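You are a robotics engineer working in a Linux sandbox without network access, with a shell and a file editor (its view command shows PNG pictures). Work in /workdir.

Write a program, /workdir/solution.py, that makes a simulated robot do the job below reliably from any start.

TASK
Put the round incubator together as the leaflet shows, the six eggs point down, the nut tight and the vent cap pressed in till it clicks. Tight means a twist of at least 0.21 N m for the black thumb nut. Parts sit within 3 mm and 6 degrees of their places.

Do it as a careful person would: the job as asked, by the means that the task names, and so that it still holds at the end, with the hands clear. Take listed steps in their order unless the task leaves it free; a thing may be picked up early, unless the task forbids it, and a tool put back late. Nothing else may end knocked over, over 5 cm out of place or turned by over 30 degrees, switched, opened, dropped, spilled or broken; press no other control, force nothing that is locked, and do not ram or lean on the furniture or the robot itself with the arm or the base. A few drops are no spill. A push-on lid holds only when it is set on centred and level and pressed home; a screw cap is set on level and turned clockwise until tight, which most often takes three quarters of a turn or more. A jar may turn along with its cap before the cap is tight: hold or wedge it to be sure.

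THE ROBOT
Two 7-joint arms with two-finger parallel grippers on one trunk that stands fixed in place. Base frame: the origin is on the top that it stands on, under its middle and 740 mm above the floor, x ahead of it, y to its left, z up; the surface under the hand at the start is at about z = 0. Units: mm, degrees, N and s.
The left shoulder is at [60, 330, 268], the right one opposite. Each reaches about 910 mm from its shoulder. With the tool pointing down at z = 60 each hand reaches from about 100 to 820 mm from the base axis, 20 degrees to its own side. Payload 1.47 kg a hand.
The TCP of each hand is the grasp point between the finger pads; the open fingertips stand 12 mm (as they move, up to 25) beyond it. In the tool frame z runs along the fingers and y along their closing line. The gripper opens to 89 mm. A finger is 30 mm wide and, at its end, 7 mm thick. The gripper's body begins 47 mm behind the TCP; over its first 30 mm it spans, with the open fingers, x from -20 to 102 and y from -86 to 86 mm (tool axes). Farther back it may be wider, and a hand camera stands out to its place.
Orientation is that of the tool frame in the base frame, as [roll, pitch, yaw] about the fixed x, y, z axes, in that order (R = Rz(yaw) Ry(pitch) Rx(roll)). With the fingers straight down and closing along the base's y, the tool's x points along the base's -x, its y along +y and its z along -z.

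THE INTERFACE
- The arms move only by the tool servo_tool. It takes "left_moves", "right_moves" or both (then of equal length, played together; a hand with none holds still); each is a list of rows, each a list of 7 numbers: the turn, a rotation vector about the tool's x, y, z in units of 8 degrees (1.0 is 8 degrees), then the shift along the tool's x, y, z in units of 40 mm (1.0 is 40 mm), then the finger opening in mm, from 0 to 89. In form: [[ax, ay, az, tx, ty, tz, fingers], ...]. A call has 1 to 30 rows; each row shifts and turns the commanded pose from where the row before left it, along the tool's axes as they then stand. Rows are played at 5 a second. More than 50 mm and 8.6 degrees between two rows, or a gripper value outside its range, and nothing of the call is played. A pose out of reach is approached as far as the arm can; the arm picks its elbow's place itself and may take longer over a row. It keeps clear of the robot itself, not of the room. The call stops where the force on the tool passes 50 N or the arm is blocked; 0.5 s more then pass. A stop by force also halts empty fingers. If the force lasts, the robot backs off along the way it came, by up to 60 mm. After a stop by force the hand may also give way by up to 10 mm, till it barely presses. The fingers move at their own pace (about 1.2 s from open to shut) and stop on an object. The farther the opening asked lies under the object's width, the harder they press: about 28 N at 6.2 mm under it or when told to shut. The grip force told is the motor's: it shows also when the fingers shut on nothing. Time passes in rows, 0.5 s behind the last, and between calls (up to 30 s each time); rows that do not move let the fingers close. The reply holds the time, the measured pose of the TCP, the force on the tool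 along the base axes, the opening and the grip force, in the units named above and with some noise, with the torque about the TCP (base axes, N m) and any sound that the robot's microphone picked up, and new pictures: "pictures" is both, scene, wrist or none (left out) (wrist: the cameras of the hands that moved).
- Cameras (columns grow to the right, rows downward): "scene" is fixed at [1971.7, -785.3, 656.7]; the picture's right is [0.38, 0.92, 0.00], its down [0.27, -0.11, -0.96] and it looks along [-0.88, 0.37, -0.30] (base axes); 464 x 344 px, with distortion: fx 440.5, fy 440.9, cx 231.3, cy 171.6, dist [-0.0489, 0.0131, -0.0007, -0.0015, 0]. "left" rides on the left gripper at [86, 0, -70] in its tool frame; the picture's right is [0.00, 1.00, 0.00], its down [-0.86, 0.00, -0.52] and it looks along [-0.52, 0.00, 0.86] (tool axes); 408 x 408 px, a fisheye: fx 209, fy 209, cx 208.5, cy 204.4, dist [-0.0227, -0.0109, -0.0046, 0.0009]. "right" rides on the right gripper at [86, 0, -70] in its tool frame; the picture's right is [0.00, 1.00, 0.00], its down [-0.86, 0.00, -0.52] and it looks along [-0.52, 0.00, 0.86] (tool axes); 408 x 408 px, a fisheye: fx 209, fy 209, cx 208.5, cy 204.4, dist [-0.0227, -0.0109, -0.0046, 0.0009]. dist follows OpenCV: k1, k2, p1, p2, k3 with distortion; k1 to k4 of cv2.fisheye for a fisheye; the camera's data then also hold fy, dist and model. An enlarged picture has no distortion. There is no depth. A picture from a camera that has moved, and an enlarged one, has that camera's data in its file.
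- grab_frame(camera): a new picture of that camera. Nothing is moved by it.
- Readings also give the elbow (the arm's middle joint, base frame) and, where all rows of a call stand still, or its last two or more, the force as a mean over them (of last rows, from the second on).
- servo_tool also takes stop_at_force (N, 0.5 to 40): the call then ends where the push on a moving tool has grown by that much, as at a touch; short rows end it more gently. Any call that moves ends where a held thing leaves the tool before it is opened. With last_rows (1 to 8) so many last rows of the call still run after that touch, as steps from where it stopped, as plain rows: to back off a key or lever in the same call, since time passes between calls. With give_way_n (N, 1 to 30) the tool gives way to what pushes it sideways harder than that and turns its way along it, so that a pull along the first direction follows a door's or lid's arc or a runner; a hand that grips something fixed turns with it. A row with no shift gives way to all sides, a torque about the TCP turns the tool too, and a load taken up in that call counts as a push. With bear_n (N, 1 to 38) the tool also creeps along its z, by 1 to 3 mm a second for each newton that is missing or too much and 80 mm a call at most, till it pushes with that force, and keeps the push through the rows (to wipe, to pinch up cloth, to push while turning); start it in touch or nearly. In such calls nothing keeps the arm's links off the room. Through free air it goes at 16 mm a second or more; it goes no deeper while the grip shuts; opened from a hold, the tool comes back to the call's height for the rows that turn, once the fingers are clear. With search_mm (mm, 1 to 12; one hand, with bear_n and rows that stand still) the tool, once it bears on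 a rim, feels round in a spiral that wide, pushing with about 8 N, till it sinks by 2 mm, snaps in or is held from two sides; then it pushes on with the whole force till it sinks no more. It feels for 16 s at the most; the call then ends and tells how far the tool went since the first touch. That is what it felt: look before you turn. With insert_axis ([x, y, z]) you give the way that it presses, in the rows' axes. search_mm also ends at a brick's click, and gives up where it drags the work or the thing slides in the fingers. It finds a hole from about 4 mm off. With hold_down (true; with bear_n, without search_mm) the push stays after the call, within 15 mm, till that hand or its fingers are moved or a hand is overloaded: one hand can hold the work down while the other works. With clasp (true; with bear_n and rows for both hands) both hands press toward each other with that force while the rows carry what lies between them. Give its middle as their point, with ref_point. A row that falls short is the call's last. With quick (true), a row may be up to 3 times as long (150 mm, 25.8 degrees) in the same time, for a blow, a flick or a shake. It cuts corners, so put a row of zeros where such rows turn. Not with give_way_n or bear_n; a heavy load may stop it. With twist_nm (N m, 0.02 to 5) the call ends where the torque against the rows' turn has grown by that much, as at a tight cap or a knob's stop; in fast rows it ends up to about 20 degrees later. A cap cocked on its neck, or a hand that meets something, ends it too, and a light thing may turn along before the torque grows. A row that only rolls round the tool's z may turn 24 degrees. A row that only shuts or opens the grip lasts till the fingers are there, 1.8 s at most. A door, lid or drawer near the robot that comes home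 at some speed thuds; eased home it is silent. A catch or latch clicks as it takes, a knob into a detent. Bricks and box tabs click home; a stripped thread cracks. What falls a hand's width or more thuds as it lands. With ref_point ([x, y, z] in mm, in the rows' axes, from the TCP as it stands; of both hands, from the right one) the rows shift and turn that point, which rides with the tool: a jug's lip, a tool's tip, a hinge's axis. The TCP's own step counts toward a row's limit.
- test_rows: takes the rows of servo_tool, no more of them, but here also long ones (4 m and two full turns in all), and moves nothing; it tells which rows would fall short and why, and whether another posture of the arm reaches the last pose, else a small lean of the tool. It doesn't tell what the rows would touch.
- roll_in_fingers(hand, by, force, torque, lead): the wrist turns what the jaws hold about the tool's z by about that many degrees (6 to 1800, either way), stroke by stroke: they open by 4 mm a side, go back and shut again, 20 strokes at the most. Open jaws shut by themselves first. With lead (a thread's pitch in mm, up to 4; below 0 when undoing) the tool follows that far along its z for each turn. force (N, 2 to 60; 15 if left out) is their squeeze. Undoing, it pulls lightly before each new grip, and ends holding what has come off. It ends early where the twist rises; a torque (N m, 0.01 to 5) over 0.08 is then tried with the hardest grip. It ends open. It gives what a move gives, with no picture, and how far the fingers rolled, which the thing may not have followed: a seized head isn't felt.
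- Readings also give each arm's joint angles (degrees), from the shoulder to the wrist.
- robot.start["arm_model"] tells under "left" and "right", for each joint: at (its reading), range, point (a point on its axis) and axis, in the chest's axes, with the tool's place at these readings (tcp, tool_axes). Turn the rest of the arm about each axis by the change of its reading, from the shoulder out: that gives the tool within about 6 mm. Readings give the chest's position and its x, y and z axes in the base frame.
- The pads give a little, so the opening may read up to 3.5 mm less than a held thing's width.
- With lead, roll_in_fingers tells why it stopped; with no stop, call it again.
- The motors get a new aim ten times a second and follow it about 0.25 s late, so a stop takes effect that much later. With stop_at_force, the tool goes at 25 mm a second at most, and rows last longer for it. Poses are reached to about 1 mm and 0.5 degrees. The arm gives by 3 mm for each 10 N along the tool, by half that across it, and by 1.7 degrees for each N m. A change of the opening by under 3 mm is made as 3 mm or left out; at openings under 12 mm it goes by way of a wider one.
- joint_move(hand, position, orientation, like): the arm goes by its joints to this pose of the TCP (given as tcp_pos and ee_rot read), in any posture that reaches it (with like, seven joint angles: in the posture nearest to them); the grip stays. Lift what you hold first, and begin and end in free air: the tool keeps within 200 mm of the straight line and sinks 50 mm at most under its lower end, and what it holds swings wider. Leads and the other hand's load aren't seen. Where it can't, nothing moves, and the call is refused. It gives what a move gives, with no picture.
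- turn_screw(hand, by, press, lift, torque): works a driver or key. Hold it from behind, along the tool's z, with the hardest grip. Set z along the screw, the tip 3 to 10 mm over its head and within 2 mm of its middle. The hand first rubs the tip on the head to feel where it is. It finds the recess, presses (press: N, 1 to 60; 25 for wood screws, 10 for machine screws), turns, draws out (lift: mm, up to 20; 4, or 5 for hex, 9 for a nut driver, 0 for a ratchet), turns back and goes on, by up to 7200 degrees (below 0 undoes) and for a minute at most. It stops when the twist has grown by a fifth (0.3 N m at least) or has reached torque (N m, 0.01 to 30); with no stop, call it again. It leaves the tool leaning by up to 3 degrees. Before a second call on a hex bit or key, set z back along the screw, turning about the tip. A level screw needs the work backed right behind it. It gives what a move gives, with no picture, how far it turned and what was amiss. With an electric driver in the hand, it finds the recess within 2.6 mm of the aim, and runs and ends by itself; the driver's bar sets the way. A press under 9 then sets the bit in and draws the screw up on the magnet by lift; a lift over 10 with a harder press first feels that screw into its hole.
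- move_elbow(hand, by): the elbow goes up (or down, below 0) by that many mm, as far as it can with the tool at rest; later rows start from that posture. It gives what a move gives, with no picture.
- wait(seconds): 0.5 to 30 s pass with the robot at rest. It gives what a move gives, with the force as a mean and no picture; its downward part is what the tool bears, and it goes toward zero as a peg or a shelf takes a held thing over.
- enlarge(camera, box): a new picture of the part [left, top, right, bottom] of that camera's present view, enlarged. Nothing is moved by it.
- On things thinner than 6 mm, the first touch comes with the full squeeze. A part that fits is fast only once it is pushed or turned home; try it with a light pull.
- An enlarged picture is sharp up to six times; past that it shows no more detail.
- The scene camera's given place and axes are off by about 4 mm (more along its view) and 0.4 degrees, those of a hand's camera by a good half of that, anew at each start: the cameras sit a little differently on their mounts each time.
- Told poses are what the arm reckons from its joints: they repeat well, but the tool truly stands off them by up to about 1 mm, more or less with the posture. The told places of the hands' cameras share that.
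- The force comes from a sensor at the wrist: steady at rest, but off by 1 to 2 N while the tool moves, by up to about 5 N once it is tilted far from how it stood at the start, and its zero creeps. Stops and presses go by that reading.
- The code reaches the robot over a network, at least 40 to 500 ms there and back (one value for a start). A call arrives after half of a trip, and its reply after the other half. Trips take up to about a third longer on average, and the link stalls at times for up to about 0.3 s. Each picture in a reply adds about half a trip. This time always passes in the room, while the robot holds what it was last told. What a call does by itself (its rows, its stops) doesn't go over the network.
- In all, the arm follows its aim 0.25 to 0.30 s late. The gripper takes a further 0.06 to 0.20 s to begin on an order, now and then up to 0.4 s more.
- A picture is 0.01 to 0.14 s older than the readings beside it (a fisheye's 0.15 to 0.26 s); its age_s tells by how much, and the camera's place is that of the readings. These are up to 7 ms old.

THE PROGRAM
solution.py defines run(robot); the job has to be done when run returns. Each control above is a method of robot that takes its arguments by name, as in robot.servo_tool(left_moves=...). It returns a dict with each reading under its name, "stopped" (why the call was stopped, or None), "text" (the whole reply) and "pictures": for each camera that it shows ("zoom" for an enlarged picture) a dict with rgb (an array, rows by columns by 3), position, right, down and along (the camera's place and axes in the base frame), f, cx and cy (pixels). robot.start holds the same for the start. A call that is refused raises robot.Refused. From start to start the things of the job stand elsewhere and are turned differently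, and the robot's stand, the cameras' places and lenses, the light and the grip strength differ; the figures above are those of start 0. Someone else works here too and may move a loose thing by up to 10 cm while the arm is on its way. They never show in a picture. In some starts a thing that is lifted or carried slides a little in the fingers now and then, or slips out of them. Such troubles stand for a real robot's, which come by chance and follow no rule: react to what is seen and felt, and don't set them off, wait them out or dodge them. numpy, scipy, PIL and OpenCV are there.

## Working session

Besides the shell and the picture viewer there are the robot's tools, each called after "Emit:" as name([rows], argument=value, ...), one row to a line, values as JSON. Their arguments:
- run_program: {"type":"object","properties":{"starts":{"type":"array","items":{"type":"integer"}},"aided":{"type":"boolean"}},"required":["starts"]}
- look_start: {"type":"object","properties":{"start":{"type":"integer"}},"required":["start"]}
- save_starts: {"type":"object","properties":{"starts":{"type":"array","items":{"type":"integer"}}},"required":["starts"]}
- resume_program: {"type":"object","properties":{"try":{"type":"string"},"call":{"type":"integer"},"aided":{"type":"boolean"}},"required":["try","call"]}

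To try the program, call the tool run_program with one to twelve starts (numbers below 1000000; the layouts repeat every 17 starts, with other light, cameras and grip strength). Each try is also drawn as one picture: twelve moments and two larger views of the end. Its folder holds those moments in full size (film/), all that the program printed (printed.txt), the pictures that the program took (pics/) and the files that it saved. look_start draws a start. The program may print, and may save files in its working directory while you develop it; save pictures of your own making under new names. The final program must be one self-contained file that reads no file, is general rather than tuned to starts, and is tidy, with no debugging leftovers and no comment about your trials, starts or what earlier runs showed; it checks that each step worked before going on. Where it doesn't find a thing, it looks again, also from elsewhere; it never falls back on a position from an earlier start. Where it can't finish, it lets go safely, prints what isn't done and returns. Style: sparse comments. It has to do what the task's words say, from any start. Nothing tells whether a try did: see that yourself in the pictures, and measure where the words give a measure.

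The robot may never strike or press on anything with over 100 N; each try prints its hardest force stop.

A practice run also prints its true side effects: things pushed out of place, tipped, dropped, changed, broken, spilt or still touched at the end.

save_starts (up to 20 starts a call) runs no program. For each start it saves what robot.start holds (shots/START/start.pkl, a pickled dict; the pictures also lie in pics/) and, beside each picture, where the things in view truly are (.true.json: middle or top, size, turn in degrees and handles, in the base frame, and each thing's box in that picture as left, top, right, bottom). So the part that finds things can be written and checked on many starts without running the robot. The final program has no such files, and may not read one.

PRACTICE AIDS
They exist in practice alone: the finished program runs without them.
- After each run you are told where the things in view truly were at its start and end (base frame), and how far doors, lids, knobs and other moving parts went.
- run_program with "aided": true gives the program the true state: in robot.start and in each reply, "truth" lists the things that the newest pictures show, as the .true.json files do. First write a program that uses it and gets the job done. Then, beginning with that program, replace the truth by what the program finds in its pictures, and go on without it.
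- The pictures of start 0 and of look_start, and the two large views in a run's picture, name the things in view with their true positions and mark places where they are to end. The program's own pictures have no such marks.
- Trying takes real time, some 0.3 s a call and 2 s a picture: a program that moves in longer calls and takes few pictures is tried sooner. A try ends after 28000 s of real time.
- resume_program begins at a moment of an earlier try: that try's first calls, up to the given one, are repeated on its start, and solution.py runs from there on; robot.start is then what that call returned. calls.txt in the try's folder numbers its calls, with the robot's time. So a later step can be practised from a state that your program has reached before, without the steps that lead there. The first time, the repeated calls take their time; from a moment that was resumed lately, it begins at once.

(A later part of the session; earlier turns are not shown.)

```bash
cd /workdir && ls -la . src dev && wc -l src/*.py && cat dev/build.sh dev/dbg.py
```

```text
.:
total 132
drwxr-xr-x  9 agent agent  4096 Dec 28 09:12 .
drwxr-xr-x 22 root  root   4096 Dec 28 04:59 ..
drwxr-xr-x  2 agent agent  4096 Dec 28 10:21 dev
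drwxr-xr-x  2 agent agent  4096 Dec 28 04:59 pics
drwxr-xr-x 59 agent agent  4096 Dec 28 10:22 runs
drwxr-xr-x 31 agent agent  4096 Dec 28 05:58 shots
-rw-r--r--  1 agent agent 97035 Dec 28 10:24 solution.py
drwxr-xr-x  2 agent agent  4096 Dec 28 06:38 src
drwxr-xr-x  2 agent agent  4096 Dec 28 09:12 src_bak1
drwxr-xr-x  3 agent agent  4096 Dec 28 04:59 start0

dev:
total 252
drwxr-xr-x 2 agent agent 4096 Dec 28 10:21 .
drwxr-xr-x 9 agent agent 4096 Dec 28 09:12 ..
-rw-r--r-- 1 agent agent  653 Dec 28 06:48 a1.py
-rw-r--r-- 1 agent agent 1384 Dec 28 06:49 a2.py
-rw-r--r-- 1 agent agent  864 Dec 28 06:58 a3.py
-rw-r--r-- 1 agent agent  329 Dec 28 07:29 a4.py
-rw-r--r-- 1 agent agent  975 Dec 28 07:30 a5.py
-rw-r--r-- 1 agent agent  739 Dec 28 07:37 a6.py
-rw-r--r-- 1 agent agent 7896 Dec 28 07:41 b1.py
-rw-r--r-- 1 agent agent 1344 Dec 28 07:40 b2.py
-rw-r--r-- 1 agent agent  934 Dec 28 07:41 b3.py
-rw-r--r-- 1 agent agent  836 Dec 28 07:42 b4.py
-rw-r--r-- 1 agent agent 2527 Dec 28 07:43 b5.py
-rw-r--r-- 1 agent agent 2685 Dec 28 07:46 b6.py
-rwxr-xr-x 1 agent agent  110 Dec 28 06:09 build.sh
-rw-r--r-- 1 agent agent 2011 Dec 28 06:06 c1.py
-rw-r--r-- 1 agent agent  705 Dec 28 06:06 data.py
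-rw-r--r-- 1 agent agent 5872 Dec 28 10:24 dbg.py
-rw-r--r-- 1 agent agent  947 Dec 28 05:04 e1.py
-rw-r--r-- 1 agent agent 1792 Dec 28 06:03 e10.py
-rw-r--r-- 1 agent agent 1078 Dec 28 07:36 e11.py
-rw-r--r-- 1 agent agent  502 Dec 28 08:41 e12.py
-rw-r--r-- 1 agent agent  637 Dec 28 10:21 e13.py
-rw-r--r-- 1 agent agent 1773 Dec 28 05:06 e2.py
-rw-r--r-- 1 agent agent 1409 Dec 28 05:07 e3.py
-rw-r--r-- 1 agent agent 2623 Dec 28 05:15 e4.py
-rw-r--r-- 1 agent agent 3293 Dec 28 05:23 e5.py
-rw-r--r-- 1 agent agent 3274 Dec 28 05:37 e6.py
-rw-r--r-- 1 agent agent 1172 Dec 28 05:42 e7.py
-rw-r--r-- 1 agent agent 1064 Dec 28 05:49 e8.py
-rw-r--r-- 1 agent agent  849 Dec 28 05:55 e9.py
-rw-r--r-- 1 agent agent  292 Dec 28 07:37 ed.py
-rw-r--r-- 1 agent agent 6002 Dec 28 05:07 explib.py
-rw-r--r-- 1 agent agent  612 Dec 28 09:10 f1.py
-rw-r--r-- 1 agent agent  676 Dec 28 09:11 f2.py
-rw-r--r-- 1 agent agent  173 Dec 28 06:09 lib.py
-rw-r--r-- 1 agent agent  992 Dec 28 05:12 m1.py
-rw-r--r-- 1 agent agent 2927 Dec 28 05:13 m2.py
-rw-r--r-- 1 agent agent  408 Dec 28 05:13 m3.py
-rw-r--r-- 1 agent agent 3200 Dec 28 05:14 m4.py
-rw-r--r-- 1 agent agent 1221 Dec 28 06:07 m5.py
-rw-r--r-- 1 agent agent 3947 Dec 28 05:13 meas.py
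-rw-r--r-- 1 agent agent  578 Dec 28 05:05 mont.py
-rw-r--r-- 1 agent agent 1959 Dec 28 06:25 pics.py
-rw-r--r-- 1 agent agent 2125 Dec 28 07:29 rp.py
-rw-r--r-- 1 agent agent  340 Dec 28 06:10 t1.py
-rw-r--r-- 1 agent agent  615 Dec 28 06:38 t10.py
-rw-r--r-- 1 agent agent 1601 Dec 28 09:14 t11.py
-rw-r--r-- 1 agent agent 1471 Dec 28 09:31 t12.py
-rw-r--r-- 1 agent agent  934 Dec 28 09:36 t13.py
-rw-r--r-- 1 agent agent 1069 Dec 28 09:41 t14.py
-rw-r--r-- 1 agent agent  752 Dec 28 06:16 t2.py
-rw-r--r-- 1 agent agent  909 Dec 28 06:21 t3.py
-rw-r--r-- 1 agent agent  976 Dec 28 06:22 t4.py
-rw-r--r-- 1 agent agent 1066 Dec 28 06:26 t5.py
-rw-r--r-- 1 agent agent 1451 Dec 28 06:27 t6.py
-rw-r--r-- 1 agent agent 2759 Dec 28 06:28 t7.py
-rw-r--r-- 1 agent agent 1692 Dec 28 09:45 t8.py
-rw-r--r-- 1 agent agent  277 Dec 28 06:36 t9.py
-rw-r--r-- 1 agent agent  445 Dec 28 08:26 x.py

src:
total 112
drwxr-xr-x 2 agent agent  4096 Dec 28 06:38 .
drwxr-xr-x 9 agent agent  4096 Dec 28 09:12 ..
-rw-r--r-- 1 agent agent  3665 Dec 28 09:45 10_geometry.py
-rw-r--r-- 1 agent agent 10273 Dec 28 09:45 20_shapes.py
-rw-r--r-- 1 agent agent  3604 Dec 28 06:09 30_world.py
-rw-r--r-- 1 agent agent  8166 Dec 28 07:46 40_pictures.py
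-rw-r--r-- 1 agent agent  7462 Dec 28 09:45 45_fitting.py
-rw-r--r-- 1 agent agent 11057 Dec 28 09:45 50_finding.py
-rw-r--r-- 1 agent agent  5278 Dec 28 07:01 60_rig.py
-rw-r--r-- 1 agent agent 10626 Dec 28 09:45 70_planning.py
-rw-r--r-- 1 agent agent 10399 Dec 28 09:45 80_bench.py
-rw-r--r-- 1 agent agent 20633 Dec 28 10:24 90_job.py
  126 src/10_geometry.py
  204 src/20_shapes.py
   77 src/30_world.py
  164 src/40_pictures.py
  138 src/45_fitting.py
  209 src/50_finding.py
  112 src/60_rig.py
  203 src/70_planning.py
  192 src/80_bench.py
  424 src/90_job.py
 1849 total
#!/bin/bash
# usage: build.sh [extra files]  -> solution.py
cd /workdir; cat src/[1-9]*.py "$@" > solution.py


# ---- practice-only logging
import pickle as _pk, time as _time, traceback as _tb
np.set_printoptions(precision=2, suppress=True, linewidth=220, legacy='1.25')
_LOG = open('log.txt', 'w'); _S = dict(n=0, truth={}, t=0, pic=0)
def _log(*a): print(f"{_S['t']:6.1f} #{_S['n']}", *a, file=_LOG, flush=True)
def _ps(m): return f"{m[:3,3].round(1)} tilt {tilt_of(m):.1f} yaw {bearing(m[:,0]):.1f}"
def _wrap(cls, name, after):
    old = getattr(cls, name)
    def new(self, *a, **k):
        try: r = old(self, *a, **k)
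        except Trouble as e:
            if not hasattr(e, 'logged'): _log('!!', name, e)
            e.logged = 1; raise
        after(self, r, *a, **k); return r
    setattr(cls, name, new)
def _call(self, r, control, **k):
    _S['n'] += 1; _S['t'] = r.get('t', _S['t'])
    if r.get('stopped') or r.get('heard'): _log('   ', control, {x: y for x, y in k.items() if 'moves' not in x}, 'stopped:', str(r.get('stopped')).split('; the commanded')[0].replace('the force on the tool changed by as much as was asked', 'touch'), 'heard:', r.get('heard'))
    if 'fall short' in r.get('text', ''): _log('    test', r['text'][:200])
    for cam, p in (r.get('pictures') or {}).items():
        _S['pic'] += 1
        d = dict(p, hand=k.get('camera'), name=f"{_S['n']:04d}", state={x: y for x, y in self.readings.items() if x not in ('pictures', 'text', 'arm_model')})
        _pk.dump(d, open(f"p{_S['n']:04d}.pkl", 'wb'))
    for t in r.get('truth') or ():
        seen = _S['truth'].setdefault(t['name'], [])
        key = (np.array(t['centre']), t['tilt'])
        if not any(norm(key[0] - c) < 2.5 and abs(key[1] - a) < 2 for c, a in seen):
            if _S['pic'] > 12: _log('      truth', t['name'], t['centre'], 'tilt', t['tilt'], 'yaw', t['yaw'])
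            seen.append(key)
_wrap(Rig, 'call', _call)
_fit = fit
def fit(thing, pictures, *a, **k):
    m = _fit(thing, pictures, *a, **k); _S['met'] = m; _S.setdefault('mets', []).append(m); return m
_examine = Bench.examine
def _ex(s, thing, pictures):
    before = thing.pose; m = _examine(s, thing, pictures)
    if len(pictures) < 4: _log('  examine', thing.name, round(m, 2), _ps(thing.pose), 'moved', (thing.pose - before)[:3, 3])
    return m
Bench.examine = _ex
_any = match_any_way
def match_any_way(thing, pictures):
    before = thing.middle; m = _any(thing, pictures); _log('  any_way', thing.name, round(m, 2), 'from', before, 'middle', thing.middle, _ps(thing.pose)); return m
_wrap(Bench, 'book', lambda s, r, t: _log('  book', t.name, t.seat is not None))
_wrap(Bench, 'find_base', lambda s, r, *a: _log('  find_base', r, _ps(s.base.pose)))
_wrap(Bench, 'find_on_table', lambda s, r, t, *a: _log('  find_on_table', t.name, r, _ps(t.pose)))
def _fob(s, t, pictures):
    _pk.dump(dict(name=t.name, pose=t.pose, things=[(x.name, x.pose, x.seat) for x in s.things]), open(f"b{_S['n']:04d}.pkl", 'wb'))
    r = _fob0(s, t, pictures); _log('  find_on_base', t.name, r, _ps(t.pose)); return r
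_fob0 = Bench.find_on_base; Bench.find_on_base = _fob
_wrap(Bench, 'take_stock', lambda s, r, *a: _log('stock', [(t.name, t.pose[:2, 3].round().tolist(), round(tilt_of(t.pose))) for t in s.things], s.stand and _ps(s.stand.pose)))
_wrap(Bench, 'plan', lambda s, p, *a: _log('PLAN', p.thing.name, p.hand, _ps(p.thing.pose), 'lean', round(float(lean_of(p.thing.pose @ p.grasp))), 'heading', round(heading_of(p.thing.pose @ p.grasp)), '->', _ps(p.goal), 'final' if p.final else 'relay'))
_wrap(Job, 'calibrate', lambda s, r, h: _log('calibrate', h, round(_S['met'], 2), s.rig.eyes[h].mount, _ps(s.bench.base.pose)))
_wrap(Job, 'take', lambda s, r, p: _log('  take', r, s.rig.width(p.hand), s.rig.read(p.hand, 'grip_force')))
_me = Job.measure
def _measure(s, hand, thing, *a, **k):
    _S['mets'] = []
    try: r = _me(s, hand, thing, *a, **k)
    except Trouble: _log('  measure FAILED', thing.name, np.array(_S['mets'])); raise
    _log('  measure', thing.name, np.array(_S['mets']), _ps(r), 'moved', (r - thing.pose)[:3, 3]); return r
Job.measure = _measure
_hold = Job.check_hold
def _check_hold(s):
    hand, thing = s.load; before = s.held; _S['mets'] = []
    try: _hold(s)
    finally: _log('  hold', np.array(_S['mets']), np.r_[apply(s.held, thing.kind.middle) - apply(before, thing.kind.middle), rotation_vector(s.held @ inverse(before))], 'width', s.rig.width(hand))
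Job.check_hold = _check_hold
_wrap(Job, 'lower', lambda s, r, g, *a: _log('  lower', (s.rig.tool(s.load[0]) @ s.held - g)[:3, 3], s.rig.read(s.load[0], 'wrist_force')))
#_wrap(Job, 'feel_in', lambda s, r, g, *a: _log('  feel_in', (s.rig.tool(s.load[0]) @ s.held - g)[:3, 3], s.rig.read(s.load[0], 'wrist_force')))
_wrap(Job, 'tighten', lambda s, r, *a: _log('  tighten', r))
_wrap(Job, 'press_home', lambda s, r, *a: _log('  pressed'))
_wrap(Job, 'find_again', lambda s, r, h, t: _log('  find_again', t.name, _ps(t.pose)))
_wrap(Job, 'mount', lambda *a: 0)
_wrap(Job, 'recover', lambda *a: 0)
_wrap(Bench, 'plan_onward', lambda s, p, *a: _log('  ONWARD', _ps(p.goal), 'final' if p.final else 'relay'))
_cu = Job.close_up
def _close_up(s, hand, thing, *a):
    p = _cu(s, hand, thing, *a)
    _pk.dump(dict(name=thing.name, pose=thing.pose, why='/'.join(f.name for f in _tb.extract_stack()[-6:-1] if f.name[0] != '_' and f.name != 'new'), things=[(t.name, t.pose, t.seat) for t in s.bench.things], mount=s.rig.eyes[hand].mount), open(f"c{_S['n']:04d}.pkl", 'wb'))
    return p
Job.close_up = _close_up
_run = run
def run(robot):
    _pk.dump(dict(robot.start), open('start.pkl', 'wb'))
    t0 = _time.time()
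    try: _run(robot)
    except Exception: _log(_tb.format_exc()); print(_tb.format_exc()[-300:])
    _log('END real', round(_time.time() - t0))
_wrap(Bench, 'refine', lambda s, r, *a: _log('refined', [(t.name, t.pose[:2, 3].round().tolist(), round(tilt_of(t.pose))) for t in s.things], s.stand and _ps(s.stand.pose)))
```

```bash
cd /workdir && cat src/90_job.py
```

```text
# ---------------------------------------------------------------- the job

OUTLOOKS = ((20, 310, 0), (62, 295, 0), (50, 400, 0), (35, 520, 15), (26, 640, 35), PARKED)
SEATED = 3          # a part that stops higher than this over its seat is not in
PECKS = [*polar(0.8, range(0, 360, 60)), *polar(1.6, range(0, 360, 30))]
NUT_HOME = 76       # the nut's height when it is run down
TIGHT = 0.32        # N m, with a margin for the noise in the readings


class Job:
    def __init__(self, robot):
        self.rig = Rig(robot)
        self.bench = Bench(self.rig)
        self.parked = set()
        self.load = None            # the working hand and the thing that it holds
        self.held = None            # that thing's pose in the tool frame
        self.missed = {}            # things that were not found in their places, and by which hand
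        self.base_seen = False      # whether the base was looked for since the last part went on

    # Getting about with empty hands

    def rise(self, hand):
        rig, tool, obstacles = self.rig, self.rig.tool(hand), self.bench.obstacles(hand)
        if tool[2, 3] < 100:
            rig.go(hand, max((upward(tool, 60), backward(tool, 60)),
                             key=lambda end: obstacles.tool_room(gripper_balls(rig.opening[hand]), end)), within=12)
            tool = rig.tool(hand)
        if tool[2, 3] < HIGH - 15:
            way = way_up(rig.arms[hand], obstacles, rig.joints(hand), tool, rig.opening[hand])
            rig.go(hand, way[0] if way and self.bench.things else upward(tool, HIGH - tool[2, 3]), within=12)

    def park(self, hand):
        if hand not in self.parked:
            self.rise(hand)
            target = outlook(self.rig.arms[hand], *PARKED)
            self.rig.swing(hand, target, self.rig.arms[hand].posture(target))
            self.parked.add(hand)

    def arrive(self, hand, entry, joints):
        self.park(HANDS[hand == "left"])
        self.rise(hand)
        self.parked.discard(hand)
        self.rig.swing(hand, entry, joints)

    def approach(self, hand, hover, entry, opening, onward=()):
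        """Goes to a pose over the table, straight if it is near and else by the entry, provided that it can go onward."""
        rig, obstacles = self.rig, self.bench.obstacles(hand)
        path = spaced([rig.tool(hand), hover], 12)
        if (hand in self.parked or len(path) > 16 or obstacles.tool_room(gripper_balls(opening), path).min() < 8
                or passable(rig.arms[hand], obstacles, rig.joints(hand), path) is None):
            self.arrive(hand, *entry)
        if not rig.can_follow(hand, [hover, *onward]):
            raise Trouble(f"the {hand} arm cannot go the planned way")
        rig.opening[hand] = opening
        rig.go(hand, hover)

    def make_room(self):
        for hand in HANDS:
            self.rise(hand)
        for hand in ("right", "left", "right"):
            with suppress(Trouble):
                self.park(hand)
        if len(self.parked) < 2:
            raise Trouble("the arms could not be parked")

    # Looking

    def survey(self):
        pictures = []
        for hand, view in product(HANDS, OUTLOOKS):
            target = outlook(self.rig.arms[hand], *view)
            self.arrive(hand, target, self.rig.arms[hand].posture(target))
            self.rig.grip(hand, 89)
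            pictures.append(self.rig.frame(hand))
        return pictures

    def look_around(self, hand, thing):
        """Whole and enlarged views of a large thing, from as many as three sides."""
        rig, arm, obstacles = self.rig, self.rig.arms[hand], self.bench.obstacles(hand)
        ahead, pictures = bearing(thing.pose[:3, 3] - arm.shoulder), []
        for side in (-105, 0, 105):
            for lean, height in product((0, 12, 24, 36), (140, 180, 230)):
                hover = (shift(*thing.middle) @ turn(*polar(lean, ahead - 90)) @ pointing_down(ahead + side)
                         @ shift(-20, 0, -height))
                handy = obstacles.tool_room(gripper_balls(89), hover) > 15 and strain(arm, hover[None])[0] < 25
                approach = handy and way_in(arm, obstacles, backward(hover, -BACK_OFF), 89)
                if approach:
                    with suppress(Trouble):
                        self.approach(hand, hover, approach[1], 89)
                        pictures += [rig.frame(hand), rig.zoom(hand, thing.middle, 85)]
                    break
        for picture in pictures:
            picture.blockers = self.bench.blockers(thing)
        return pictures

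    def calibrate(self, hand):
        """Finds how the camera sits on the hand, from views of the base or else of the carousel."""
        for thing in self.bench.named("base") + self.bench.named("carousel"):
            pictures, trial, loose = self.look_around(hand, thing), copy(thing), freedoms(4, 4, 0.4, yaw=3)
            if len(pictures) >= 4:
                fit(trial, pictures, loose, (10, 7, 5, 3, 2), thing.kind.colour, calibrate=True)
                if fit(trial, pictures, loose, (1.5, 1, 0.7, 0.7), calibrate=True) < 0.5:
                    self.rig.eyes[hand].mount = np.zeros(6)
                    raise Trouble(f"the {thing.name} is not where it was seen")
                thing.pose = trial.pose
                return

    def get_bearings(self):
        self.make_room()
        pictures = self.survey()
        self.bench.take_stock(pictures)
        if not self.bench.named("base"):
            raise Trouble("the base was not found")
        for hand in HANDS[::-1]:
            self.calibrate(hand)
        self.bench.base.seat = np.eye(4)
        self.bench.things.append(Thing("stud", self.bench.base.pose, np.eye(4)))
        self.bench.follow(self.bench.base)
        self.bench.refine(pictures)

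    def close_up(self, hand, thing, centre=None):
        """An enlarged view of a thing, or of its part around a centre."""
        radius = thing.kind.radius + 26
        picture = self.rig.zoom(hand, *((thing.middle, radius) if centre is None else (centre, min(radius, 80))))
        picture.blockers = self.bench.blockers(thing)
        return picture

    def locate(self, hand, thing):
        """Finds out from nearby how and where exactly a loose thing lies."""
        trial = copy(thing)
        if self.bench.examine(trial, [self.close_up(hand, thing)]) < 0.55:
            self.bench.mistakes.append(copy(thing))
            raise Missing(hand, thing)
        thing.pose = trial.pose

    def measure(self, hand, thing, centre=None, lean=0):
        """The exact pose of a thing that should be within a few millimetres of its place, at its known height."""
        picture, yaw = self.close_up(hand, thing, centre), bool(thing.kind.turns)
        freedom = freedoms(2, 2, 0.8, lean, lean, yaw, pivot=thing.middle - thing.pose[:3, 3])
        trials = [copy(thing), copy(thing)]
        search(trials[1], [picture], 8, 1, (-6, -3, 0, 3, 6) if thing.name == "carousel" else (0,))
        met, trial = max(((fit(trial, [picture], freedom), trial) for trial in trials), key=lambda pair: pair[0])
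        if met < 0.5:
            raise Missing(hand, thing)
        return upward(trial.pose, thing.middle[2] - trial.middle[2])

    def find_again(self, hand, thing):
        """Looks for a thing that is not where it was: around the hand, on the base, and all over the table."""
        rig, bench = self.rig, self.bench
        rig.call("wait", seconds=2)
        self.rise(hand)
        rig.grip(hand, 89)
        if thing.seat is not None:
            if not (bench.find_base([rig.frame(hand)]) or bench.find_base(self.survey())):
                raise Trouble("the base was not found again")
            if not bench.mounted("carousel") and (pictures := self.look_around(hand, bench.base)):
                match(bench.base, pictures, turned=True)
                bench.follow(bench.base)
            self.base_seen = True
            return
        searches = [lambda: bench.find_on_table(thing, rig.frame(hand)), lambda: self.search_base(thing, hand)]
        if not any(found() for found in searches[::-1 if bench.on_base(thing) else 1]):
            bench.take_stock(self.survey())

    def search_base(self, thing, hand):
        for looker in (hand, HANDS[hand == "left"]):
            pictures = self.look_around(looker, self.bench.base)
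            if len(pictures) >= 4:
                return self.bench.find_on_base(thing, pictures)
        return False

    def check_guide(self, hand, thing, goal):
        """Measures anew where the base stands, by the part that takes the thing."""
        centre = goal[:3, 3] + polar(thing.kind.radius, heading_of(self.rig.tool(hand)), 10)
        for guide in self.bench.mounted(*GUIDES[thing.name]):
            with suppress(Missing):
                guide.pose = self.measure(hand, guide, guide.middle if guide.name == "stud" else centre)
                return self.bench.follow(guide)
        if not self.base_seen:
            self.bench.find_base([self.rig.frame(hand)])
            raise Missing(hand, self.bench.base)

    def check_hold(self):
        """Measures how the thing sits between the fingers."""
        hand, thing = self.load
        tool = self.rig.tool(hand)
        thing.pose = tool @ self.held
        picture = self.close_up(hand, thing)
        yaw, pivot = 2 * bool(thing.kind.turns), thing.middle - thing.pose[:3, 3]
        steady, slid = copy(thing), copy(thing)
        met = fit(steady, [picture], freedoms(1, 1, 0.6, 0, 0.5, yaw, tool, pivot))
        steady.pose = upward(steady.pose, thing.middle[2] - steady.middle[2])
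        if met < 0.75:
            search(slid, [picture], 15, 1.5, range(-16, 17, 8), tool @ turn(x=90))
            slid_met = fit(slid, [picture], freedoms(3, 1, 3, 0, 6, yaw, tool, pivot), (3, 2.5, 2, 1.5, 1, 0.7, 0.7))
            if slid_met > met + 0.06:
                steady, met = slid, slid_met
        if met < 0.4:
            raise Trouble(f"the {thing.name} does not sit in the fingers as it should")
        thing.pose, self.held = steady.pose, inverse(tool) @ steady.pose

    # Handling

    def take(self, plan):
        """Grips the plan's thing; gives False where it does not lie as the plan assumed."""
        rig, thing, hand, kind = self.rig, plan.thing, plan.hand, plan.thing.kind
        grip = thing.pose @ plan.grasp
        thing.refused.append((hand, grip))
        self.approach(hand, backward(grip, BACK_OFF), plan.entry, kind.opening, [grip, *plan.path, plan.goal @ plan.grasp])
        self.locate(hand, thing)
        if differ(grip, thing.pose @ plan.grasp, 5, 8):
            thing.refused.pop()
            return False
        grip = thing.pose @ plan.grasp
        rig.go(hand, backward(grip, BACK_OFF - 25))
        rig.move(hand, grip, stride=5, stop_at_force=5)
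        thing.pose = self.measure(hand, thing)
        if differ(rig.tool(hand), thing.pose @ plan.grasp, 3.5, 10):
            raise Trouble(f"the fingers did not get around the {thing.name}")
        self.load, self.held = (hand, thing), inverse(rig.tool(hand)) @ thing.pose
        self.held[1, 3] -= apply(self.held, kind.middle)[1]
        if abs(rig.grip(hand, kind.width - kind.squeeze) - kind.width + 0.5) > 3 or not rig.gripping(hand):
            self.let_go()
            raise Trouble(f"the fingers did not close on the {thing.name}")
        return True

    def height_over(self, goal):
        """How far the held thing is above its goal."""
        hand, thing = self.load
        if not self.rig.gripping(hand):
            raise Trouble(f"the {thing.name} slipped out")
        thing.pose = self.rig.tool(hand) @ self.held
        return thing.pose[2, 3] - goal[2, 3]

    def lower(self, goal, lead):
        """Sets the held thing down at the goal; where it meets the rim of its guide, it tries places close around."""
        (hand, thing), rig = self.load, self.rig
        target, gently = goal @ inverse(self.held), {"stop_at_force": 3 if thing.name == "egg" else 4.5}
        rig.go(hand, upward(target, rig.tool(hand)[2, 3] - target[2, 3]), within=1.5)
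        if not rig.move(hand, upward(target, lead + 4), stride=5, **gently)["stopped"]:
            rig.go(hand, upward(target, lead + 4), within=0.5)
            rig.move(hand, upward(target, -4), stride=3, **gently)
        for aside in PECKS:
            height = self.height_over(goal)
            if thing.name == "egg" or not SEATED < height < lead + 3:
                break
            aim = shift(*aside) @ target
            rig.move(hand, upward(rig.tool(hand), 3), upward(aim, height + 3), upward(aim, -4), stride=2.2, **gently)

    def let_go(self):
        hand, thing = self.load
        self.rig.grip(hand, thing.kind.release)
        self.load = None

    def deliver(self, plan):
        rig, bench, thing, hand = self.rig, self.bench, plan.thing, plan.hand
        path = plan.path
        for _ in range(5):
            seat = inverse(bench.base.pose) @ plan.goal
            rig.go(hand, *path, stride=30)
            self.check_hold()
            if plan.final:
                self.check_guide(hand, thing, plan.goal)
            goal = bench.base.pose @ seat if plan.final else plan.goal
            if differ(plan.goal @ plan.grasp, goal @ inverse(self.held), 6, 6):
                plan = bench.plan_onward(hand, thing, AIMS if plan.final else AIMS[1:])
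                path = plan.path
                continue
            plan.goal, path = goal, [rig.tool(hand)]
            self.lower(goal, thing.kind.lead if plan.final else 2)
            if self.height_over(goal) < (SEATED if plan.final and thing.name != "egg" else 5):
                break
            path.insert(0, upward(rig.tool(hand), path[0][2, 3] - rig.tool(hand)[2, 3]))
        else:
            raise Trouble(f"the {thing.name} did not go in")
        self.let_go()
        thing.pose, thing.refused = shift(*(thing.pose - goal)[:2, 3]) @ goal, []
        rig.go(hand, upward(rig.tool(hand), BACK_OFF))
        found = self.measure(hand, thing, lean=5)
        if norm(apply(found, thing.kind.middle) - thing.middle) > 4 or tilt_of(found @ inverse(thing.pose)) > 5.5:
            raise Missing(hand, thing)
        if plan.final:
            thing.seat, self.base_seen = seat, False

    @contextmanager
    def braced(self):
        """Reports what goes wrong inside, and notes what has to be looked for."""
        try:
            yield
        except Trouble as trouble:
            print(trouble)
            if isinstance(trouble, Missing):
                self.missed[trouble.thing] = trouble.hand

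    def unload(self):
        """Sets down what is still held."""
        (hand, thing), rig = self.load, self.rig
        thing.pose = rig.tool(hand) @ self.held
        if rig.gripping(hand):
            with self.braced():
                self.deliver(self.bench.plan_onward(hand, thing, AIMS[1:]))
        if self.load:
            if rig.gripping(hand):
                rig.move(hand, upward(rig.tool(hand), -rig.tool(hand)[2, 3]), stride=5, stop_at_force=3)
            thing.pose, self.missed[thing] = rig.tool(hand) @ self.held, hand
            self.let_go()

    def recover(self):
        if self.load:
            self.unload()
        while self.missed:
            thing, hand = self.missed.popitem()
            if thing in self.bench.things:
                self.find_again(hand, thing)

    # The steps

    def mount(self, name):
        """Makes one move towards having all parts of a kind in their places; gives whether they are."""
        loose = [thing for thing in self.bench.named(name) if thing.seat is None]
        if loose:
            plan = self.bench.plan(loose)
            if self.take(plan):
                self.deliver(plan)
        elif len(self.bench.named(name)) < COUNTS[name]:
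            self.bench.take_stock(self.survey())
            fallen = Thing(name, self.bench.base.pose)
            if len(self.bench.named(name)) < COUNTS[name] and self.search_base(fallen, HANDS[0]):
                self.bench.things.append(fallen)
        return len(self.bench.mounted(name)) == COUNTS[name]

    def hover_over(self, thing, height, opening):
        """Brings the handier hand upright over a mounted thing; gives it and its pose at a height in that thing's frame."""
        choices = []
        for (hand, arm), side in product(self.rig.arms.items(), (-30, 0, -60, 30, -90, 60)):
            tool = shift(*apply(thing.pose, (0, 0, height))) @ pointing_down(bearing(thing.pose[:3, 3] - arm.shoulder) + side)
            choices.append((strain(arm, tool[None])[0] + 2 * (hand in self.parked), hand, tool))
        for _, hand, tool in sorted(choices, key=lambda choice: choice[0]):
            approach = way_in(self.rig.arms[hand], self.bench.obstacles(hand), tool, opening)
            if approach:
                self.approach(hand, upward(tool, 45), approach[1], opening, [tool])
                thing.pose = self.measure(hand, thing)
                return hand, shift(*apply(thing.pose, (0, 0, height))) @ pose(tool[:3, :3])
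        raise Trouble(f"no hand can get over the {thing.name}")

    def tighten(self, name):
        rig, (nut,) = self.rig, self.bench.mounted(name)
        height, opening = nut.kind.tips[0] + fingertip(nut.kind.width), nut.kind.width + 12
        hand, grip = self.hover_over(nut, height, opening)
        if rig.move(hand, grip, stride=5, stop_at_force=5)["stopped"]:
            raise Trouble("the fingers did not get around the nut")
        for _ in range(8):
            stiff = rig.call("roll_in_fingers", hand=hand, by=720, force=20, torque=0.28, lead=1.0)["stopped"]
            nut.seat = shift(z=np.clip(rig.tool(hand)[2, 3] - height, NUT_HOME, nut.seat[2, 3]))
            self.bench.follow(self.bench.base)
            if stiff and nut.seat[2, 3] < NUT_HOME + 2:
                break
        else:
            raise Trouble("the nut does not run down")
        rig.grip(hand, 0)
        twists = [0]
        while len(twists) < 6 or (len(twists) < 12 and sorted(twists)[-2] < TIGHT):
            rig.move(hand, rig.tool(hand) @ turn(z=6), twirl=1.6)
            twists.append(rig.read(hand, "ft_torque")[2])
        rig.grip(hand, opening)
        rig.go(hand, upward(rig.tool(hand), BACK_OFF))
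        print(np.round(twists, 2))
        self.missed[nut] = hand
        return sorted(twists)[-2] >= TIGHT

    def press_home(self, name):
        rig, (cap,) = self.rig, self.bench.mounted(name)
        hand, top = self.hover_over(cap, 26 + fingertip(0), 0)
        rig.go(hand, upward(top, 12), within=0.6)
        rest = rig.read(hand, "wrist_force")
        rig.move(hand, upward(top, -5), stride=3, stop_at_force=4)
        heard = None
        for _ in range(14):
            force = rig.read(hand, "wrist_force") - rest
            if heard or force[2] > 44:
                break
            step = np.r_[0.12 * force[:2], -2.5]
            rows = [[0.0] * 3 + (rig.tool(hand)[:3, :3].T @ step / 120).tolist() + [0.0]] * 3
            heard = rig.call("servo_tool", **{f"{hand}_moves": rows}).get("heard")
        rig.move(hand, upward(rig.tool(hand), 80))
        if not heard:
            raise Trouble("the cap did not click")
        return True

    def persist(self, tries, action, *arguments):
        """Repeats an action until it is done, and recovers from what goes wrong on the way."""
        for _ in range(tries):
            with self.braced():
                self.recover()
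                if action(*arguments):
                    return True
        return False

    def assemble(self):
        """Takes the leaflet's steps in order; gives those that are not done."""
        steps = [("find the base", 3, lambda _: self.get_bearings() or True, "base"),
                 ("put the pots in", 20, self.mount, "pot"),
                 ("put the carousel on", 10, self.mount, "carousel"),
                 ("put the nut on", 10, self.mount, "nut"),
                 ("tighten the nut", 3, self.tighten, "nut"),
                 ("put the eggs in", 36, self.mount, "egg"),
                 ("put the dome on", 10, self.mount, "dome"),
                 ("put the cap in", 10, self.mount, "cap"),
                 ("press the cap home", 3, self.press_home, "cap")]
        while steps and self.persist(*steps[0][1:]):
            steps.pop(0)
        return [step[0] for step in steps]


def run(robot):
    job = Job(robot)
    undone = job.assemble()
    with job.braced():
        if job.load:
            job.unload()
        job.make_room()
    print("Not done: " + "; ".join(undone) if undone else "The incubator is put together.")
```

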